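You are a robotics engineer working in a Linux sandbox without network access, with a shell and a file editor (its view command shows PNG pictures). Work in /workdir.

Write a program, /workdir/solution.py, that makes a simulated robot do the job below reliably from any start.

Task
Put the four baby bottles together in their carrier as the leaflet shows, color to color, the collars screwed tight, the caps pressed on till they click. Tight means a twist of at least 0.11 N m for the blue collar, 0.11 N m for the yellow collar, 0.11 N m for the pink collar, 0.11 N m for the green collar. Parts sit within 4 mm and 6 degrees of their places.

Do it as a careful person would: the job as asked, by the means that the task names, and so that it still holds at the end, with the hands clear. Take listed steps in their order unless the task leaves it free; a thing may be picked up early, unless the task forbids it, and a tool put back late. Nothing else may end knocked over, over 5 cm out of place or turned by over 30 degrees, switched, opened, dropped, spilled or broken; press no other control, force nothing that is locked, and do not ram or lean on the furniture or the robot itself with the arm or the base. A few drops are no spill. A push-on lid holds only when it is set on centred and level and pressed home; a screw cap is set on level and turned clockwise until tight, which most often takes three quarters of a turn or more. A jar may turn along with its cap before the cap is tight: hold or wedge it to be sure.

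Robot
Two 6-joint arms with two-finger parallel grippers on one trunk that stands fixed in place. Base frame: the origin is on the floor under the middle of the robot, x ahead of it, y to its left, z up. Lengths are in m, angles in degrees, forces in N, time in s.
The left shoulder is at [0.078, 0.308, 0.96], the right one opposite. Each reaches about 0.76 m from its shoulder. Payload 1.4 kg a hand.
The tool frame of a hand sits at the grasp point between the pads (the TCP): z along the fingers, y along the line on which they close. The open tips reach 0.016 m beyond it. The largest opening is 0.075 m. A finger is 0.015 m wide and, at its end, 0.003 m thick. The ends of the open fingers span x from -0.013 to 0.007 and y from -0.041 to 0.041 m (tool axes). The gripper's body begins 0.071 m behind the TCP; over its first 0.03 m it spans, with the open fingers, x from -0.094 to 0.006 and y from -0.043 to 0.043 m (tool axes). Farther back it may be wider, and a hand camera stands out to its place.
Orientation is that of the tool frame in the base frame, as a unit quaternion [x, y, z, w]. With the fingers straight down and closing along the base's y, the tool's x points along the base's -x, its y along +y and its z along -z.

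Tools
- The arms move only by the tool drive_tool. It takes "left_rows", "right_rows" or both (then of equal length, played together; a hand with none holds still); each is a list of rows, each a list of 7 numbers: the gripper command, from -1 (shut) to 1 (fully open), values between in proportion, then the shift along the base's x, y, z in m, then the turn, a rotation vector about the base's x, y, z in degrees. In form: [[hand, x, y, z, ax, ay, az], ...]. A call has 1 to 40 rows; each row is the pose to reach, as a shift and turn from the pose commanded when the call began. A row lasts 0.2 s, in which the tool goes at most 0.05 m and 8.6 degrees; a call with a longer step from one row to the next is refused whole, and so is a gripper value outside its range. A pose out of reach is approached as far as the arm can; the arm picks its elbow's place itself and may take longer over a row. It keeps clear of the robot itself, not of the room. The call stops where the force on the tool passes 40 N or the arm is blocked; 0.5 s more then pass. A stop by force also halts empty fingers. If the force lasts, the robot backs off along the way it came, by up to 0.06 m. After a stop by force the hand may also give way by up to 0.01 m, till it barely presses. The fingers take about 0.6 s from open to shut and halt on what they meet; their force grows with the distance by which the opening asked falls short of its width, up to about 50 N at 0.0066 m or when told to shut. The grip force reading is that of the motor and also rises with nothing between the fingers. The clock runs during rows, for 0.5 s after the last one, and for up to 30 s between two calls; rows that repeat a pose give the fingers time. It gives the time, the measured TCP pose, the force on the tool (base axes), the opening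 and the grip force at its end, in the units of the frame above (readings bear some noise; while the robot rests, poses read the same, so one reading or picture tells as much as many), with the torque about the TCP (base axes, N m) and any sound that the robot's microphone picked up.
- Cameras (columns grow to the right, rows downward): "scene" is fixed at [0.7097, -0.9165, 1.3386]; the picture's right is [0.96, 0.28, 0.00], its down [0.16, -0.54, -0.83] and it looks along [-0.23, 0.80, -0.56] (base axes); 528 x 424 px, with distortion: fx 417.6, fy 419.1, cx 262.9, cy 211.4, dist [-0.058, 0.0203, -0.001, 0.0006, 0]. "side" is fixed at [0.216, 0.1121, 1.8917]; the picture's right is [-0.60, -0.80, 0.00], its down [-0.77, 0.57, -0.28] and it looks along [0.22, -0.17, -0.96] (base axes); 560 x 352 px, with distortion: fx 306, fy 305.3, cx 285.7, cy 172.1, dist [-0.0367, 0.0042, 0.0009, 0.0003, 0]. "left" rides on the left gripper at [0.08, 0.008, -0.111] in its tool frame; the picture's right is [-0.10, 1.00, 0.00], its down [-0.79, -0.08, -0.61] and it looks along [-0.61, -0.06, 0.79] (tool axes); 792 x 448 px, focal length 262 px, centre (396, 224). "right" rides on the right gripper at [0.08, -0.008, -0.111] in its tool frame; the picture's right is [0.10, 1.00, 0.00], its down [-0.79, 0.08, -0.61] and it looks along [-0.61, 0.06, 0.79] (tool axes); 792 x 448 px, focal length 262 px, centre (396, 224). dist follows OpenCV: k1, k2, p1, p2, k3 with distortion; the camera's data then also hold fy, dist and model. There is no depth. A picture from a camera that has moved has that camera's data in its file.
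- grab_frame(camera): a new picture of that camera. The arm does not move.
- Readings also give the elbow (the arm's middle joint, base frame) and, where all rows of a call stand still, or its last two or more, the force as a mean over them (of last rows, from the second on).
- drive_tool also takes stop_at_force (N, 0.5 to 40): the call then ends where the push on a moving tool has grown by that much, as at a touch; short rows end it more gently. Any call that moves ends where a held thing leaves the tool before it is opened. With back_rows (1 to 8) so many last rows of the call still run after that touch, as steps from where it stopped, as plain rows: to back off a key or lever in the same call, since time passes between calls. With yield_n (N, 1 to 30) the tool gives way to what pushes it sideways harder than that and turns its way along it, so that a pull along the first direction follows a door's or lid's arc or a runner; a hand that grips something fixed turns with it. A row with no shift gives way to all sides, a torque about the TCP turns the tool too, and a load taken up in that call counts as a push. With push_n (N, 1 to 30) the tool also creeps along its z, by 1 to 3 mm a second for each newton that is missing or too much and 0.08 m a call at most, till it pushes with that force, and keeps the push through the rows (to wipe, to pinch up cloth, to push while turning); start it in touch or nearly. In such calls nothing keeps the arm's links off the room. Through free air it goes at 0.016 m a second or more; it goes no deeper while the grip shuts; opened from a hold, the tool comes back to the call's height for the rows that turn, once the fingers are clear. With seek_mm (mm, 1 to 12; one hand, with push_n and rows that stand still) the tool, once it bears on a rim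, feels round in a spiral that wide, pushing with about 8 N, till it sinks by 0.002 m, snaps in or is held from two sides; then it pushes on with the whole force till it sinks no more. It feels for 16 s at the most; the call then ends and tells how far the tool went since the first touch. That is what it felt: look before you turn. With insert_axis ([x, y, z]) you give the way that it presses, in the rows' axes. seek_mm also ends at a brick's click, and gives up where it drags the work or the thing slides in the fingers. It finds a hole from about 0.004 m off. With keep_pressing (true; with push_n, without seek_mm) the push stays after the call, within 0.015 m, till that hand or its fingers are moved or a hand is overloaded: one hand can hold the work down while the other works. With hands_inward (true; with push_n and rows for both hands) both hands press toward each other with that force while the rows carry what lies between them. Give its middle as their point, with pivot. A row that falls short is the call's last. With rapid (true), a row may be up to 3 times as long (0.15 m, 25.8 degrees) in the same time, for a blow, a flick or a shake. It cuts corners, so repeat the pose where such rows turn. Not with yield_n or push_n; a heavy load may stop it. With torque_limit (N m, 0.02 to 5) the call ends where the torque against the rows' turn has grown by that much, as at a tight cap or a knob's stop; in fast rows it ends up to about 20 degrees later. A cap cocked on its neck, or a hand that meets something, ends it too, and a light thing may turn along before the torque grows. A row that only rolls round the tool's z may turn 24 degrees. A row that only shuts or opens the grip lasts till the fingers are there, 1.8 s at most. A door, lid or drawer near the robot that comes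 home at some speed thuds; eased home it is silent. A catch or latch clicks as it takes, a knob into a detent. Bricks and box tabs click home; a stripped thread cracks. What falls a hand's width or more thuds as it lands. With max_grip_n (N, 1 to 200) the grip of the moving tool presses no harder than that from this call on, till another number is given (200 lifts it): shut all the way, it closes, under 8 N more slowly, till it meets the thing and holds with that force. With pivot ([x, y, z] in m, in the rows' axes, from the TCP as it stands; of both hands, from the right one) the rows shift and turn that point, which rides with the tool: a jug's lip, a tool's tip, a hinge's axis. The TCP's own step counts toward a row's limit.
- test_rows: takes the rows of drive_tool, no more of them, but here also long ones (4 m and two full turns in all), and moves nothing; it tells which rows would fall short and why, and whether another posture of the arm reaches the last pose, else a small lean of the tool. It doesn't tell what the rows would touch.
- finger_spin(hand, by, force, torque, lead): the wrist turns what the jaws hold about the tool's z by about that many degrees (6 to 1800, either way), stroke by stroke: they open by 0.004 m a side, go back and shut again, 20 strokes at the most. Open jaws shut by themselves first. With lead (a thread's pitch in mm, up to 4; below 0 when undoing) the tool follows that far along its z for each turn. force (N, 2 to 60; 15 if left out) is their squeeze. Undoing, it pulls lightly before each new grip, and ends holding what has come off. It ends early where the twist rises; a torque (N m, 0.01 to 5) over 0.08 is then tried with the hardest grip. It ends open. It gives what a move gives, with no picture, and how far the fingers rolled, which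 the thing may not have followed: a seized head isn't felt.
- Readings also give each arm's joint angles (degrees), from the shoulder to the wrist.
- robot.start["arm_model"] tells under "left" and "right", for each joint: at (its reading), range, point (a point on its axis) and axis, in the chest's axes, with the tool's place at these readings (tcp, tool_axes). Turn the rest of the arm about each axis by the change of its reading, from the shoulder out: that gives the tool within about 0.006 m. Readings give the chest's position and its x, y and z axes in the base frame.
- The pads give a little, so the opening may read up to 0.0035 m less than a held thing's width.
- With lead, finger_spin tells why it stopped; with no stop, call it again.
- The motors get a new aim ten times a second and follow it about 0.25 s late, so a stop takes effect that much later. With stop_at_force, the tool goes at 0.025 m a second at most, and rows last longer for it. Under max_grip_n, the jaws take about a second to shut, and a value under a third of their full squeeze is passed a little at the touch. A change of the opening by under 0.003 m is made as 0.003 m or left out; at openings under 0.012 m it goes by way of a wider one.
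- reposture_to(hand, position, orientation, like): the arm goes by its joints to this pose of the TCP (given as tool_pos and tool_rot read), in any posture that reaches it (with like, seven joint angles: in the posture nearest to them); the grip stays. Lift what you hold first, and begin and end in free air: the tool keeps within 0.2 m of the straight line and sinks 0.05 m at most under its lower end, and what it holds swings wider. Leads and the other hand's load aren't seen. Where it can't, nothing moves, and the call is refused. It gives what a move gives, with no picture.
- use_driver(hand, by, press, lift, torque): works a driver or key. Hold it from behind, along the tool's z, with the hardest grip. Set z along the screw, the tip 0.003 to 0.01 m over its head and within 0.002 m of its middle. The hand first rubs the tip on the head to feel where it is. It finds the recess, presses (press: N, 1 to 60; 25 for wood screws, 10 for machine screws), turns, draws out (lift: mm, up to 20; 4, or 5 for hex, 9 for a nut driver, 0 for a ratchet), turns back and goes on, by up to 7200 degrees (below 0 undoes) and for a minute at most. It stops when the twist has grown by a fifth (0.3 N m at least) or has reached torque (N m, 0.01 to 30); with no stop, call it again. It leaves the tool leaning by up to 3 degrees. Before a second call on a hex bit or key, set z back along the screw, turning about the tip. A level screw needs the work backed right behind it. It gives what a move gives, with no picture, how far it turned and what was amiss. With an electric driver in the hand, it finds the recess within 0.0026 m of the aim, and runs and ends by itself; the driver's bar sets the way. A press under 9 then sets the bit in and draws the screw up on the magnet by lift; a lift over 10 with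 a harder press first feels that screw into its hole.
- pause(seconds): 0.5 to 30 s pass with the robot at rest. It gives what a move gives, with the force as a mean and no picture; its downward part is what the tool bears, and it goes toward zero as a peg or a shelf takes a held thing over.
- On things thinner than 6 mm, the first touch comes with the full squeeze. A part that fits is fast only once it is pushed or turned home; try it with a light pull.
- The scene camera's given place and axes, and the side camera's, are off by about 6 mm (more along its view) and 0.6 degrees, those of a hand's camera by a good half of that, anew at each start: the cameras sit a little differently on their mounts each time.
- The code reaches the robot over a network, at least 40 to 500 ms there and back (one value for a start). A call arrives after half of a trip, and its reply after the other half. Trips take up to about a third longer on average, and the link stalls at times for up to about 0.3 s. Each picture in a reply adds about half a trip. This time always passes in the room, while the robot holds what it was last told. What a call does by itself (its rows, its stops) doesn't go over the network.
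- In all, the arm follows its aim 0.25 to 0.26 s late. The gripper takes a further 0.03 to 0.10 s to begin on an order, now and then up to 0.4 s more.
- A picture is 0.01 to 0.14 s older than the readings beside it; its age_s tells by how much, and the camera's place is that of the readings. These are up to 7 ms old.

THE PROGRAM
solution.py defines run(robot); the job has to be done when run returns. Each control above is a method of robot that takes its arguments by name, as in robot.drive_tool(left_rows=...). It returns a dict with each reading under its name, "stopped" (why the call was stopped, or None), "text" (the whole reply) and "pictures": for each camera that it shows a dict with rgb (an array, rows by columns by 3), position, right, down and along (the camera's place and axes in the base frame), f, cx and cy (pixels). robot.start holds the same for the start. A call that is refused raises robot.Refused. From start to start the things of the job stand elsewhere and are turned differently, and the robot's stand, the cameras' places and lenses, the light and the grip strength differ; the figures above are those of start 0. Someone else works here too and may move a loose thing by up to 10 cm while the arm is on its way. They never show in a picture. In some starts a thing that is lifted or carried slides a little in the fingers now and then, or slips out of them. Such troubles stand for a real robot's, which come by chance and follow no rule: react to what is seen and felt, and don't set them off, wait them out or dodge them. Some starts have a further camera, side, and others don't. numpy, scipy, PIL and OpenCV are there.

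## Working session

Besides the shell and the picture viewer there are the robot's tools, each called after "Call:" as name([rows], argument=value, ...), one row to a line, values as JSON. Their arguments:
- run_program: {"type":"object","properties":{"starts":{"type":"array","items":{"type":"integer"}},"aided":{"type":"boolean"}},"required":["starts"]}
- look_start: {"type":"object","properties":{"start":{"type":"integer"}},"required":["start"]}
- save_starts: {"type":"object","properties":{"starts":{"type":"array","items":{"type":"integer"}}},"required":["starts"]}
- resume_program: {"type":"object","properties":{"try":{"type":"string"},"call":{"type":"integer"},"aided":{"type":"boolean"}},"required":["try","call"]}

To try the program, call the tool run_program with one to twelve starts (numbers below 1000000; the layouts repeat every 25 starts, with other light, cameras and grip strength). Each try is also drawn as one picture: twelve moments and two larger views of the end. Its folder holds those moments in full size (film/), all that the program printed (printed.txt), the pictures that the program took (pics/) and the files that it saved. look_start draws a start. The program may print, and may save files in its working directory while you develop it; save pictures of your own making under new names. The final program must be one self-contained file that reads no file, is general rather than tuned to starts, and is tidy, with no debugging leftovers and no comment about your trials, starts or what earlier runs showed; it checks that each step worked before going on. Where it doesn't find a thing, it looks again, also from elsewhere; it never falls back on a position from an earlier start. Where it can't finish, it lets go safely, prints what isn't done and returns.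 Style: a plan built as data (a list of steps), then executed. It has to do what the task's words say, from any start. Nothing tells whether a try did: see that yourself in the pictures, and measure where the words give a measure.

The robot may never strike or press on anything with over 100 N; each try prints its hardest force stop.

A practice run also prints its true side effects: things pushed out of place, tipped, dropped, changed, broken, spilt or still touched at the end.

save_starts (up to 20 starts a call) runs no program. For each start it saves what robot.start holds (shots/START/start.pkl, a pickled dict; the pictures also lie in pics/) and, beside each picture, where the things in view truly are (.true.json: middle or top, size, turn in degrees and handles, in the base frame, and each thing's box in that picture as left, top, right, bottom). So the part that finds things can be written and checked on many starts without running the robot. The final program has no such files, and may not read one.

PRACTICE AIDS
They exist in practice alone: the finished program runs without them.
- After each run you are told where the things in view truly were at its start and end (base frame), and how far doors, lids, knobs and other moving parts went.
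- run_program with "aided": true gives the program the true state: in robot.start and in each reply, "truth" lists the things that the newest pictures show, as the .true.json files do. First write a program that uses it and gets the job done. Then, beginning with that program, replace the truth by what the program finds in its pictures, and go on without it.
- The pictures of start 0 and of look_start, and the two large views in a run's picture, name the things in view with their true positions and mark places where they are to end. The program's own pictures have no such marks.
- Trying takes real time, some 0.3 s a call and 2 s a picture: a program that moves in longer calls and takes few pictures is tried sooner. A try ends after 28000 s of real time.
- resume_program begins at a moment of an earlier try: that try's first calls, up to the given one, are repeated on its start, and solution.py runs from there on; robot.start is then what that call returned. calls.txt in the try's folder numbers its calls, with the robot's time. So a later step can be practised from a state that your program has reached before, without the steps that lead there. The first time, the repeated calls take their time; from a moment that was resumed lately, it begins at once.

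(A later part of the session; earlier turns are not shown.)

Call:
run_program(starts=[111,102], aided=true)

```text
start 111: the program crashed; ended at 1208 s after 619 calls; force stops 0; side effects: none; picture: runs/023_start111/film.png
truly, at the start (base frame, m): bottle carrier middle [0.486, -0.023, 0.758], turned 0.0 degrees; blue baby bottle middle [0.354, 0.284, 0.808], turned 31.0 degrees; vent tube middle [0.385, 0.093, 0.756], turned -130.0 degrees; bottle nipple middle [0.31, -0.321, 0.77], turned -2.0 degrees; yellow baby bottle middle [0.609, 0.206, 0.808], turned 81.0 degrees; vent tube middle [0.519, 0.095, 0.757], turned 120.0 degrees; bottle nipple middle [0.435, -0.341, 0.77], turned 167.0 degrees; pink baby bottle middle [0.477, 0.303, 0.808], turned -9.0 degrees; vent tube middle [0.524, 0.21, 0.761], turned 63.0 degrees; bottle nipple middle [0.503, -0.33, 0.77], turned 91.0 degrees; green baby bottle middle [0.38, 0.187, 0.808], turned -39.0 degrees; vent tube middle [0.615, 0.111, 0.758], turned 161.0 degrees; bottle nipple middle [0.602, -0.203, 0.761], turned 87.0 degrees; blue collar middle [0.505, -0.412, 0.758], turned 91.0 degrees; blue bottle cap middle [0.426, -0.495, 0.774], turned 91.0 degrees; yellow collar middle [0.345, -0.415, 0.758], turned 91.0 degrees
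truly, at the end (base frame, m): bottle carrier middle [0.36, -0.11, 0.758], turned -72.0 degrees; blue baby bottle middle [0.424, 0.017, 0.799], turned -92.0 degrees; vent tube middle [0.515, -0.135, 0.752], turned -151.0 degrees; bottle nipple middle [0.31, -0.321, 0.77], turned -2.0 degrees; yellow baby bottle middle [0.399, 0.22, 0.808], turned 73.0 degrees; vent tube middle [0.518, 0.097, 0.757], turned 119.0 degrees; bottle nipple middle [0.435, -0.341, 0.77], turned 167.0 degrees; pink baby bottle middle [0.374, -0.148, 0.809], turned -64.0 degrees; vent tube middle [0.524, 0.21, 0.761], turned 63.0 degrees; bottle nipple middle [0.503, -0.33, 0.77], turned 91.0 degrees; green baby bottle middle [0.398, -0.227, 0.809], turned -71.0 degrees; vent tube middle [0.49, -0.034, 0.752], turned 118.0 degrees; bottle nipple middle [0.602, -0.203, 0.761], turned 87.0 degrees; blue collar middle [0.505, -0.412, 0.758], turned 91.0 degrees; blue bottle cap middle [0.426, -0.495, 0.774], turned 91.0 degrees; yellow collar middle [0.345, -0.415, 0.758], turned 91.0 degrees
~~~~~~~~~~~~~~~~~~~~~~~~~~~^^^^^^^^^^^^^^^^^^^^^^^^
  File "solution.py", line 2259, in <lambda>
    f=getattr(cls,name); setattr(cls,name,lambda *a,**k:g(f,*a,**k))
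                                                        ~^^^^^^^^^^
  File "solution.py", line 2300, in _
    f(h,kind,colour)
    ~^^^^^^^^^^^^^^^
  File "solution.py", line 2031, in put
    raise Failed(f"no {kind} for the {colour} bottle is to be seen")
<run_path>.Failed: no bottle for the green bottle is to be seen

During handling of the above exception, another exception occurred:

Traceback (most recent call last):
  File "solution.py", line 2318, in run
    try: _run(R)
         ~~~~^^^
  File "solution.py", line 2210, in run
    work(hands)
    ~~~~^^^^^^^
  File "solution.py", line 2203, in work
    hands.recover()
    ~~~~~~~~~~~~~^^
  File "solution.py", line 2259, in <lambda>
    f=getattr(cls,name); setattr(cls,name,lambda *a,**k:g(f,*a,**k))
                                                        ~^^^^^^^^^^
  File "solution.py", line 2302, in _
    def _(f,h): say('RECOVER'); f(h)
                                ~^^^
  File "solution.py", line 1905, in recover
    self.world.review(self.survey())
    ~~~~~~~~~~~~~~~~~^^^^^^^^^^^^^^^
  File "solution.py", line 1770, in review
    worth, pose = polished(self.carrier, self.carrier.pose, views, self.standing())
                  ~~~~~~~~^^^^^^^^^^^^^^^^^^^^^^^^^^^^^^^^^^^^^^^^^^^^^^^^^^^^^^^^^
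  File "solution.py", line 1161, in polished
    best = judged(thing, pose, views, others, 4)
  File "solution.py", line 1150, in judged
    fit = fit_edges(trial, views, others, leeway, slack, 9)
  File "solution.py", line 914, in fit_edges
    pull = -prior @ np.r_[middle - thing.middle, rotvec_of(moved.pose @ invert(start))]
                                                 ~~~~~~~~~^^^^^^^^^^^^^^^^^^^^^^^^^^^^
  File "solution.py", line 78, in rotvec_of
    return Rotation.from_matrix(matrix[..., :3, :3]).as_rotvec()
           ~~~~~~~~~~~~~~~~~~~~^^^^^^^^^^^^^^^^^^^^^
  File "scipy/spatial/transform/_rotation.pyx", line 1143, in scipy.spatial.transform._rotation.Rotation.from_matrix
ValueError: Non-positive determinant (left-handed or null coordinate frame) in rotation matrix 0: [[ 0. -0. -0.]
 [-0.  0.  0.]
 [-0.  0.  0.]].

start 102: the program ran to its end; ended at 621 s after 320 calls; force stops 0; side effects: bottle vent0 is still touched; picture: runs/023_start102/film.png
truly, at the start (base frame, m): bottle carrier middle [0.342, 0.053, 0.758], turned -157.0 degrees; blue baby bottle middle [0.255, 0.452, 0.808], turned -113.0 degrees; vent tube middle [0.232, 0.297, 0.806], turned 93.0 degrees; bottle nipple middle [0.245, -0.183, 0.77], turned 90.0 degrees; yellow baby bottle middle [0.319, 0.257, 0.808], turned 36.0 degrees; vent tube middle [0.222, 0.376, 0.761], turned -18.0 degrees; bottle nipple middle [0.318, -0.167, 0.77], turned 144.0 degrees; pink baby bottle middle [0.4, 0.444, 0.808], turned -83.0 degrees; vent tube middle [0.331, 0.506, 0.757], turned -16.0 degrees; bottle nipple middle [0.405, -0.183, 0.77], turned 90.0 degrees; green baby bottle middle [0.297, 0.369, 0.808], turned -168.0 degrees; vent tube middle [0.419, 0.315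, 0.761], turned 16.0 degrees; bottle nipple middle [0.491, -0.2, 0.77], turned -162.0 degrees; blue collar middle [0.421, -0.249, 0.758], turned 87.0 degrees; blue bottle cap middle [0.317, -0.401, 0.77], turned 0.0 degrees; yellow collar middle [0.245, -0.265, 0.758], turned 90.0 degrees
truly, at the end (base frame, m): bottle carrier middle [0.342, 0.053, 0.758], turned -157.0 degrees; blue baby bottle middle [0.456, 0.102, 0.809], turned 175.0 degrees; vent tube middle [0.231, 0.297, 0.876], turned 93.0 degrees; bottle nipple middle [0.245, -0.183, 0.77], turned 90.0 degrees; yellow baby bottle middle [0.379, 0.07, 0.809], turned -47.0 degrees; vent tube middle [0.222, 0.375, 0.761], turned -18.0 degrees; bottle nipple middle [0.318, -0.167, 0.77], turned 144.0 degrees; pink baby bottle middle [0.303, 0.038, 0.809], turned 158.0 degrees; vent tube middle [0.331, 0.506, 0.757], turned -16.0 degrees; bottle nipple middle [0.405, -0.183, 0.77], turned 90.0 degrees; green baby bottle middle [0.228, 0.007, 0.809], turned 86.0 degrees; vent tube middle [0.419, 0.315, 0.761], turned 16.0 degrees; bottle nipple middle [0.491, -0.2, 0.77], turned -162.0 degrees; blue collar middle [0.421, -0.249, 0.758], turned 87.0 degrees; blue bottle cap middle [0.317, -0.401, 0.77], turned 0.0 degrees; yellow collar middle [0.245, -0.265, 0.758], turned 90.0 degrees
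130 p48 put the tube (blue): a move fell short
192 p77 put the tube (yellow): a move fell short
254 p106 put the tube (pink): a move fell short
320 p136 put the tube (green): the teal tube cannot be set down as it is held
320 p136 Giving up: there is no room to put down the teal tube
320 p136 Not done: put the tube (blue); put the tube (yellow); put the tube (pink); put the tube (green); put the nipple (blue); put the nipple (yellow); put the nipple (pink); put the nipple (green); put the collar (blue); screw the collar (blue); put the collar (yellow); screw the collar (yellow); put the collar (pink); screw the collar (pink); put the collar (green); screw the collar (green); put the cap (blue); press the cap (blue); put the cap (yellow); press the cap (yellow); put the cap (pink); press the cap (pink); put the cap (green); press the cap (green)
calls 320 t620 cpu 71
```

```bash
cd /workdir; head -90 runs/023_start111/detail.txt | cut -c1-220
```

```text
60 t96 p27 located []
60 t96 p27 CKPT fetch carrier 
60 t96 p27   take white carrier right cost0.5 w63 lean0 at[486.2 -22.7 743. ] tilt0 lane[ 0.  0. 48.] open75
62 t130 p28    sight white carrier s0.50 n840 p0.97 d[ 1.4  0.9 -0.4] a1.0 T[ 1.6  1.2 -0.4] tilt 1/0
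64 t134 p28    slid miss[-1.9 -2.7 -1.2] F[0.1 0.8 2.8]
65 t135 p28    shut 63.6 f45.5 z765.4
67 t137 p29    hold white carrier s0.43 n735 p0.98 d[-1.2  0.2 -1.3] a2.3 T[1.7 0.4 1.5] tilt 3/1 MULTI
67 t137 p29   lay white carrier at[ 364. -106.  740.]
69 t142 p30    hold white carrier s0.46 n740 p0.90 d[0.  0.1 0.3] a0.2 T[1.7 0.5 0.1] tilt 1/2 MULTI
71 t147 p30    slid miss[-1.9 -2.3  3.9] F[-2.6 -3.1 -0.1]
74 t151 p31    sight white carrier s0.55 n864 p0.99 d[-3.3 -3.9 -0.9] a1.2 T[ 0.7  0.1 -0.9] tilt 1/0
74 t151 p31 CKPT put bottle blue
74 t151 p31   take blue bottle left cost0.0 w53 lean0 at[353.7 284.  807.9] tilt0 lane[ 0.  0. 64.] open69
77 t157 p32    sight blue bottle s0.74 n222 p0.09 d[ 0.2 -0.5 -1.8] a0.5 T[-0.1 -0.5 -1.9] tilt 1/0
79 t161 p32    slid miss[-0.7 -0.5  0. ] F[ 0.  -0.4  1.2]
80 t164 p32    shut 51.5 f15.9 z828.6
82 t166 p33    hold blue bottle s0.69 n198 p0.81 d[-1.   0.4  0.3] a0.8 T[-1.7  0.1 -2. ] tilt 2/1
82 t166 p33   lay blue bottle at[322.2   6.9 750. ]
84 t171 p34    hold blue bottle s0.63 n199 p0.85 d[-0.1 -0.1  0.1] a0.1 T[-1.2  0.8 -1. ] tilt 0/1
84 t171 p34    sight white carrier s0.68 n249 p0.03 d[-0.7 -0.5 -0.3] a0.6 T[-0.  -0.4 -0.3] tilt 1/0
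86 t173 p35    hold blue bottle s0.62 n199 p0.85 d[ 0.6 -0.  -0.1] a0.5 T[-0.6 -0.9 -0.2] tilt 1/1
86 t173 p35    sight white carrier s0.65 n202 p0.05 d[ 0.4 -1.8  0.5] a0.3 T[ 0.3 -2.2  0.2] tilt 1/0
89 t180 p35    slid miss[-0.6  2.2  5.3] F[-0.5  0.1  3.9]
92 t184 p36    sight white carrier s0.58 n605 p0.82 d[ 1.   2.1 -0.2] a0.1 T[ 1.3 -0.1 -0. ] tilt 1/0
92 t184 p36    sits blue bottle True s0.69 n196 miss[-1.4 -0.7  2.2] a0.6 T[-0.4  0.6  0.1] tilt 0/0
92 t184 p36 CKPT put bottle yellow
92 t184 p36   take yellow bottle left cost0.1 w53 lean23 at[608.5 206.3 807.8] tilt0 lane[ 0.  0. 64.] open69
94 t188 p37    sight yellow bottle s0.68 n225 p0.91 d[ 3.9 -0.7  1.4] a0.3 T[ 3.4 -0.4  1.2] tilt 0/0
96 t192 p37    slid miss[-3.4  0.2 -1. ] F[ 3.  -1.6 -0.7]
97 t194 p37    shut 51.5 f15.4 z834.6
99 t196 p38    hold yellow bottle s0.65 n197 p0.92 d[0.3 0.1 0.2] a0.4 T[ 4.7 -0.3  1.1] tilt 1/1
99 t196 p38   lay yellow bottle at[348.3 -71.1 749.3]
101 t200 p39    hold yellow bottle s0.62 n198 p0.93 d[ 0.2 -0.  -0.2] a0.1 T[-0.7 -0.7  0.7] tilt 0/1
101 t200 p39    sight white carrier s0.53 n196 p0.07 d[-0.7 -1.1  0.8] a0.6 T[ 0.6 -1.2  0.8] tilt 1/0
103 t202 p40    hold yellow bottle s0.64 n186 p0.93 d[ 0.   0.1 -0.1] a0.2 T[ 1.1  0.  -0.7] tilt 1/0
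103 t202 p40    sight white carrier s0.53 n189 p0.06 d[ 1.   1.  -0.5] a0.2 T[ 1.6 -0.2  0.2] tilt 1/0
106 t209 p40    slid miss[-1.2 -1.3  4.5] F[ 0.7 -0.1  4.8]
109 t213 p41    sight white carrier s0.58 n393 p0.49 d[-1.3 -0.3 -0.1] a0.1 T[ 0.3 -0.5  0.1] tilt 1/0
109 t213 p41    sits yellow bottle True s0.68 n202 miss[-0.5 -0.2  0.9] a0.5 T[-0.2 -0.1  0.2] tilt 1/0
109 t213 p41 CKPT put bottle pink
109 t213 p41   take pink bottle left cost0.1 w53 lean23 at[476.5 304.2 807.9] tilt0 lane[ 0.  0. 64.] open69
111 t218 p42    sight pink bottle s0.68 n228 p0.84 d[ 0.5 -0.2 -1.3] a0.7 T[-0.   1.  -1.4] tilt 1/0
113 t222 p42    slid miss[ 0.1  0.2 -0.3] F[-0.1  0.1  1.3]
114 t225 p42    shut 51.5 f15.5 z829.6
116 t227 p43    hold pink bottle s0.62 n195 p0.91 d[-1.4  0.2  0.8] a0.3 T[-0.5  0.8 -2.1] tilt 1/0
116 t227 p43   lay pink bottle at[ 373.  -149.4  750.8]
118 t231 p44    hold pink bottle s0.54 n195 p0.93 d[ 0.1 -0.3 -0.2] a0.2 T[-0.3 -0.3  0.7] tilt 1/0
118 t231 p44    sight white carrier s0.63 n233 p0.19 d[-0.1  0.2  0.9] a0.5 T[ 0.2 -0.3  1.1] tilt 1/0
120 t233 p45    hold pink bottle s0.57 n188 p0.93 d[ 0.   0.1 -0. ] a0.1 T[ 1.4 -0.2  1.3] tilt 1/0
120 t233 p45    sight white carrier s0.65 n214 p0.39 d[1.2 0.9 0.2] a0.1 T[1.4 0.6 1.3] tilt 0/0
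123 t240 p45    slid miss[ 0.1 -1.   3.6] F[ 0.6 -1.6  4.6]
126 t244 p46    sight white carrier s0.61 n225 p0.97 d[-0.6  0.1  0. ] a0.2 T[0.8 0.8 1.3] tilt 0/0
126 t244 p46    sits pink bottle True s0.70 n203 miss[-0.2  0.9 -0. ] a0.4 T[0.5 0.6 1.3] tilt 1/0
126 t244 p46 CKPT put bottle green
126 t244 p46   take green bottle right cost0.2 w53 lean30 at[379.4 187.5 807.9] tilt0 lane[ 0.  0. 64.] open69
129 t255 p47    sight green bottle s0.69 n214 p0.88 d[ 0.7 -0.2 -2. ] a0.6 T[ 0.1  0.3 -2.2] tilt 1/0
131 t259 p47    slid miss[-0.2  0.7 -0.7] F[-0.1  0.7  3. ]
132 t262 p47    shut 52.6 f10.2 z822.6
134 t264 p48    hold green bottle s0.60 n150 p0.86 d[-1.  -0.2  1. ] a0.8 T[ 0.7  0.4 -2.9] tilt 2/2
134 t264 p48   lay green bottle at[ 399.6 -225.9  751.8]
136 t268 p49    hold green bottle s0.55 n153 p0.88 d[-0.2  0.4  0.6] a0.4 T[ 0.5  0.4 -0.6] tilt 2/2
136 t268 p49    sight white carrier s0.54 n1118 p0.82 d[ 0.2 -0.9 -1.8] a0.3 T[ 1.  -0.1 -0.5] tilt 0/0
138 t271 p50    hold green bottle s0.57 n155 p0.88 d[-0.   0.2  0.2] a0.2 T[ 0.8  2.1 -1. ] tilt 0/1
138 t271 p50    sight white carrier s0.57 n1064 p0.80 d[-0.8  0.5 -0.3] a0.2 T[ 0.2  0.4 -0.8] tilt 0/0
141 t278 p50    slid miss[ 0.8 -0.2  2.9] F[-0.7  0.5  3.5]
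144 t282 p51    sight white carrier s0.55 n967 p0.88 d[-0.1  0.4 -0.5] a0.3 T[ 0.1  0.7 -1.2] tilt 1/0
144 t282 p51    sits green bottle True s0.72 n198 miss[ 0.7 -0.3 -0.2] a0.4 T[-0.3  0.5 -0.5] tilt 1/0
144 t282 p51 CKPT put tube blue
144 t282 p51   take teal tube left cost1.8 w20 lean60 at[615.4 111.7 758.4] tilt79 lane[ 0.  0. 56.] open36
147 t289 p52    sight teal tube s0.07 n149 p0.01 d[-0.1  1.4  0. ] a0.9 T[0.4 2.1 0.4] tilt 78/79
147 t289 p52 !! put the tube (blue): the teal tube is not where it was
147 t289 p52 RECOVER
206 t386 p80    sits blue bottle True s0.57 n1068 miss[ 0.6 -0.9 -1.2] a0.8 T[-0.5 -1.4 -1.3] tilt 1/0
206 t386 p80    sits yellow bottle True s0.54 n1035 miss[-0.9  0.1 -1.5] a0.5 T[-0.2  0.6 -1.6] tilt 1/0
206 t386 p80    sits pink bottle True s0.52 n996 miss[-1.1  1.  -1. ] a0.8 T[-0.5  1.3 -1.1] tilt 1/0
206 t386 p80    sits green bottle True s0.55 n1051 miss[ 0.6 -1.2 -0.3] a0.6 T[-0.3  0.2 -0.4] tilt 1/0
206 t386 p80 located []
206 t386 p80 CKPT put tube yellow
206 t386 p80   take teal tube left cost1.7 w20 lean60 at[614.4 111.1 758.4] tilt77 lane[ 0.  0. 56.] open36
208 t401 p81    sight teal tube s0.48 n168 p0.51 d[ 5.8  0.8 -0.3] a3.4 T[5.3 0.9 0.1] tilt 79/79
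208 t401 p81 !! put the tube (yellow): the teal tube lies a little differently
208 t401 p81 CKPT put tube pink
208 t401 p81   take teal tube left cost2.0 w20 lean68 at[620.3 111.9 758.4] tilt79 lane[ 0.  0. 56.] open36
210 t403 p82    sight teal tube s0.77 n142 p0.92 d[ 4.2 -2.5  0.2] a0.8 T[ 9.4 -1.6  0.6] tilt 79/79
212 t407 p82    slid miss[0.9 0.  0.6] F[ 4.6 -0.5  1.5]
213 t409 p82    shut 18.0 f13.3 z776.7
215 t411 p83    hold teal tube s0.76 n121 p0.80 d[-1.   1.3  0.6] a1.4 T[10.3 -1.8  1.7] tilt 79/78
215 t411 p83   lay teal tube at[ 373.5 -146.7  768.4]
217 t417 p84    hold teal tube s0.70 n119 p0.70 d[ 0.1 -0.  -0.1] a0.1 T[-0.5 -0.1  0.7] tilt 0/0
217 t417 p84    sight pink bottle s0.00 n0 p0.00 d[-0.  0.  0.] a0.0 T[-0.5  1.3 -0.2] tilt 0/0
```

```bash
cd /workdir; head -85 runs/023_start102/detail.txt | cut -c1-260
```

```text
60 t103 p27 located []
60 t103 p27 CKPT fetch carrier 
60 t103 p27 CKPT put bottle blue
60 t103 p27   take blue bottle left cost0.0 w53 lean0 at[253.3 453.5 807.8] tilt0 lane[ 0.  0. 64.] open69
62 t136 p28    sight blue bottle s0.69 n223 p0.10 d[ 1.3  0.7 -0. ] a0.3 T[-0.4  2.1 -0.2] tilt 0/0
64 t140 p28    slid miss[-0.9 -0.3 -0.2] F[-0.6  0.6  1.9]
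65 t143 p28    shut 52.6 f14.6 z829.8
67 t145 p29    hold blue bottle s0.68 n201 p0.87 d[-0.4  0.1 -0.2] a0.6 T[-1.1  0.9 -0.1] tilt 1/0
67 t145 p29   lay blue bottle at[453.9 102.1 750. ]
69 t151 p30    hold blue bottle s0.62 n200 p0.89 d[ 0.1  0.1 -0.3] a0.1 T[-0.2  0.5  0.5] tilt 1/1
69 t151 p30    sight white carrier s0.62 n539 p0.97 d[ 0.7 -0.9 -0.5] a0.4 T[-0.6  0.2 -0.5] tilt 0/0
71 t154 p31    hold blue bottle s0.61 n200 p0.88 d[-0. -0. -0.] a0.1 T[0.4 0.9 0.1] tilt 1/1
71 t154 p31    sight white carrier s0.58 n514 p0.94 d[1.  0.1 0.2] a0.3 T[ 0.5  0.2 -0.3] tilt 1/0
74 t161 p31    slid miss[ 0.3 -0.5  4.6] F[ 1.8 -0.8  2.9]
77 t165 p32    sight white carrier s0.59 n530 p1.00 d[-0.9 -0.2 -0.4] a0.2 T[-0.4 -0.  -0.7] tilt 1/0
77 t165 p32    sits blue bottle True s0.65 n202 miss[-0.8 -0.3  0.9] a0.6 T[-0.6  0.4 -0.3] tilt 0/0
77 t165 p32 CKPT put bottle yellow
77 t165 p32   take yellow bottle left cost0.0 w53 lean0 at[317.2 258.2 807.9] tilt0 lane[ 0.  0. 64.] open69
79 t168 p33    sight yellow bottle s0.71 n222 p0.10 d[ 0.9 -0.4  0.1] a0.2 T[-0.9  0.8 -0.1] tilt 0/0
81 t172 p33    slid miss[-0.9  0.5 -0.5] F[ 0.  -0.6  1.4]
82 t175 p33    shut 51.8 f15.9 z829.8
84 t177 p34    hold yellow bottle s0.69 n195 p0.86 d[-1.5  0.1  0.3] a0.5 T[-0.8  0.9  0.2] tilt 1/0
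84 t177 p34   lay yellow bottle at[379.3  69.1 749.2]
86 t182 p35    hold yellow bottle s0.72 n197 p0.89 d[-0.3  0.1  0. ] a0.1 T[-1.2  0.4 -0.1] tilt 1/1
86 t182 p35    sight white carrier s0.61 n976 p0.93 d[-0.9  0.2  0.4] a0.4 T[-1.3  0.2 -0.3] tilt 1/0
88 t184 p36    hold yellow bottle s0.74 n197 p0.87 d[-0.  -0.1 -0. ] a0.1 T[-0.7  0.2  0.5] tilt 1/1
88 t184 p36    sight white carrier s0.58 n922 p0.95 d[ 1.1 -0.4  0.3] a0.1 T[-0.2 -0.2  0. ] tilt 1/0
90 t190 p36    slid miss[0.2 0.9 3.7] F[ 2.  -1.1  4. ]
93 t194 p37    sight white carrier s0.60 n1003 p0.96 d[-0.1  1.5 -0.1] a0.1 T[-0.3  1.3 -0.1] tilt 1/0
93 t194 p37    sits yellow bottle True s0.78 n203 miss[-0.1 -0.7 -0. ] a0.5 T[-0.2  1.6 -0.2] tilt 0/0
93 t194 p37 CKPT put bottle pink
93 t194 p37   take pink bottle left cost0.0 w53 lean0 at[398.2 444.9 807.8] tilt0 lane[ 0.  0. 64.] open69
95 t200 p38    sight pink bottle s0.67 n224 p0.09 d[ 0.5  0.3 -0.2] a0.2 T[-1.3  1.1 -0.4] tilt 0/0
97 t204 p38    slid miss[-0.7  0.7 -0.3] F[-0.1 -0.2  0.6]
98 t207 p38    shut 51.8 f13.8 z828.9
100 t209 p39    hold pink bottle s0.67 n198 p0.86 d[-1.   0.2  0. ] a0.5 T[-1.2 -0.3 -0.2] tilt 1/0
100 t209 p39   lay pink bottle at[303.9  38.3 749.8]
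102 t216 p40    hold pink bottle s0.70 n197 p0.84 d[-0.   0.1 -0. ] a0.0 T[-0.4  0.4  0.2] tilt 1/0
102 t216 p40    sight white carrier s0.62 n1012 p0.72 d[ 0.2 -1.  -0.1] a0.1 T[-0.1  0.3 -0.2] tilt 1/0
104 t218 p41    hold pink bottle s0.71 n197 p0.84 d[ 0.1 -0.  -0. ] a0.0 T[-0.4  0.3 -0.2] tilt 0/0
104 t218 p41    sight white carrier s0.59 n878 p0.83 d[-0.2 -0.8 -0.1] a0.0 T[-0.3 -0.5 -0.3] tilt 1/0
107 t226 p41    slid miss[-1.2 -0.   4.2] F[ 1.9 -1.2  5. ]
110 t230 p42    sight white carrier s0.62 n1020 p0.89 d[-0.5  0.9 -0.2] a0.1 T[-0.8  0.4 -0.5] tilt 0/0
110 t230 p42    sits pink bottle True s0.76 n198 miss[ 0.8 -1.4  0.7] a0.4 T[-1.2  0.8  0. ] tilt 0/0
110 t230 p42 CKPT put bottle green
110 t230 p42   take green bottle left cost0.0 w53 lean0 at[295.9 370.5 807.8] tilt0 lane[ 0.  0. 64.] open69
112 t235 p43    sight green bottle s0.71 n226 p0.10 d[1.  0.5 0. ] a0.3 T[-0.1  1.9 -0.1] tilt 0/0
114 t240 p43    slid miss[-1.1  0.  -0.1] F[0.7 0.6 1.9]
115 t242 p43    shut 52.2 f9.4 z831.4
117 t245 p44    hold green bottle s0.68 n199 p0.84 d[-0.7  0.2 -0.3] a0.4 T[-1.2  0.8  0.3] tilt 1/0
117 t245 p44   lay green bottle at[227.9   5.5 749.3]
119 t251 p45    hold green bottle s0.74 n199 p0.79 d[ 0.2 -0.1 -0.2] a0.2 T[-0.6  1.   0.4] tilt 0/0
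119 t251 p45    sight white carrier s0.63 n776 p0.68 d[0.5 0.2 0.3] a0.1 T[-0.4  0.6 -0.2] tilt 0/0
121 t253 p46    hold green bottle s0.71 n199 p0.79 d[-0.1  0.   0. ] a0.1 T[-0.8 -0.5  0. ] tilt 1/0
121 t253 p46    sight white carrier s0.64 n719 p0.57 d[-0.5 -1.2  0.1] a0.0 T[-0.8 -0.7 -0.1] tilt 0/0
124 t261 p46    slid miss[-0.9  0.2  4.2] F[ 0.8 -0.5  4.7]
127 t265 p47    sight white carrier s0.64 n781 p0.55 d[0.2 1.2 0.2] a0.1 T[-0.7  0.6  0. ] tilt 0/0
127 t265 p47    sits green bottle True s0.76 n198 miss[ 0.6 -1.9  0.1] a0.2 T[-1.2 -0.1 -0.2] tilt 0/0
127 t265 p47 CKPT put tube blue
127 t265 p47   take teal tube left cost0.1 w20 lean15 at[230.5 296.9 806. ] tilt0 lane[ 0.  0. 72.] open36
129 t269 p48    sight teal tube s0.59 n148 p0.75 d[0.8 1.  0.2] a0.2 T[-0.7  0.9  0.2] tilt 0/0
130 t271 p48    ## left hand out of reach, approached as far as the arm can: row 2 (row 2: the arm would meet the robot's body; short by 0.015 m and 0.0 degrees)
130 t271 p48 !! put the tube (blue): a move fell short
130 t271 p48 RECOVER
189 t374 p76    sits blue bottle True s0.64 n1199 miss[-0.6 -1.3 -1.1] a0.3 T[-1.3  1.8 -1.3] tilt 0/0
189 t374 p76    sits yellow bottle True s0.68 n1124 miss[-0.1 -1.4 -1. ] a0.2 T[-0.4  1.7 -1.2] tilt 0/0
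189 t374 p76    sits pink bottle True s0.67 n1069 miss[ 1.5 -0.3 -0.5] a0.2 T[-0.9  0.1 -0.7] tilt 0/0
189 t374 p76    sits green bottle True s0.71 n1023 miss[ 1.2 -0.9 -0.5] a0.2 T[-1.3 -0.3 -0.7] tilt 0/0
189 t374 p76 located []
189 t374 p76 CKPT put tube yellow
189 t374 p76   take teal tube left cost0.0 w20 lean7 at[230.4 297.4 806. ] tilt0 lane[ 0.  0. 72.] open36
191 t384 p77    sight teal tube s0.56 n120 p0.22 d[-0.  -0.1  0.4] a0.1 T[-1.7  0.3  0.4] tilt 0/0
192 t386 p77    ## left hand out of reach, approached as far as the arm can: row 4 (row 4: the arm would meet the robot's body; short by 0.011 m and 0.0 degrees)
192 t386 p77 !! put the tube (yellow): a move fell short
192 t386 p77 RECOVER
251 t487 p105    sits blue bottle True s0.57 n1154 miss[-0.9 -0.9 -1.2] a0.1 T[-1.5  1.6 -1.4] tilt 0/0
251 t487 p105    sits yellow bottle True s0.66 n1168 miss[ 0. -1. -1.] a0.1 T[-0.9  1.3 -1.2] tilt 0/0
251 t487 p105    sits pink bottle True s0.71 n1052 miss[ 1.1 -1.2 -0.8] a0.1 T[-1.4  1.  -1. ] tilt 0/0
251 t487 p105    sits green bottle True s0.72 n1033 miss[ 1.  -1.6 -0.7] a0.1 T[-1.9  0.4 -0.8] tilt 0/0
251 t487 p105 located []
251 t487 p105 CKPT put tube pink
251 t487 p105   take teal tube left cost0.0 w20 lean7 at[230.5 297.9 806. ] tilt0 lane[ 0.  0. 72.] open36
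253 t498 p106    sight teal tube s0.58 n119 p0.22 d[-0.1  0.   0.4] a0.1 T[-1.6  0.9  0.4] tilt 0/0
254 t500 p106    ## left hand out of reach, approached as far as the arm can: row 4 (row 4: the arm would meet the robot's body; short by 0.01 m and 0.0 degrees)
254 t500 p106 !! put the tube (pink): a move fell short
```

```bash
cd /workdir; ls; wc -l src/*.py
```

```text
bak
body.py
body2.py
build.py
dev.py
devrun.py
dry.py
exp1.py
exp2.py
exp3.py
exp4.py
exp5.py
exp6.py
exp7.py
exp8.py
exp9.py
exp_common.py
fake.py
fitk.py
fitk2.py
harness.py
kin.py
kin0.py
lag.py
lag2.py
maps.py
montage.py
pics
pics.py
probe_survey.py
runs
sfm.py
shots
showlog.py
solution.py
src
start0
t1.py
t10.py
t11.py
t12.py
t13.py
t14.py
t15.py
t16.py
t17.py
t18.py
t19.py
t2.py
t20.py
t21.py
t22.py
t23.py
t24.py
t25.py
t26.py
t27.py
t28.py
t29.py
t3.py
t30.py
t4.py
t5.py
t6.py
t7.py
t8.py
t9.py
t_cal.py
t_design.py
t_match.py
tmp
truth.py
   166 src/a_base.py
   282 src/b_arm.py
   143 src/c_calib.py
   206 src/d_shapes.py
    11 src/debug.py
   136 src/e_fit.py
   292 src/f_search.py
   147 src/g_plan.py
   247 src/h_moves.py
   217 src/i_world.py
   316 src/j_skills.py
    63 src/k_run.py
     8 src/tmp_mask.py
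  2234 total
```

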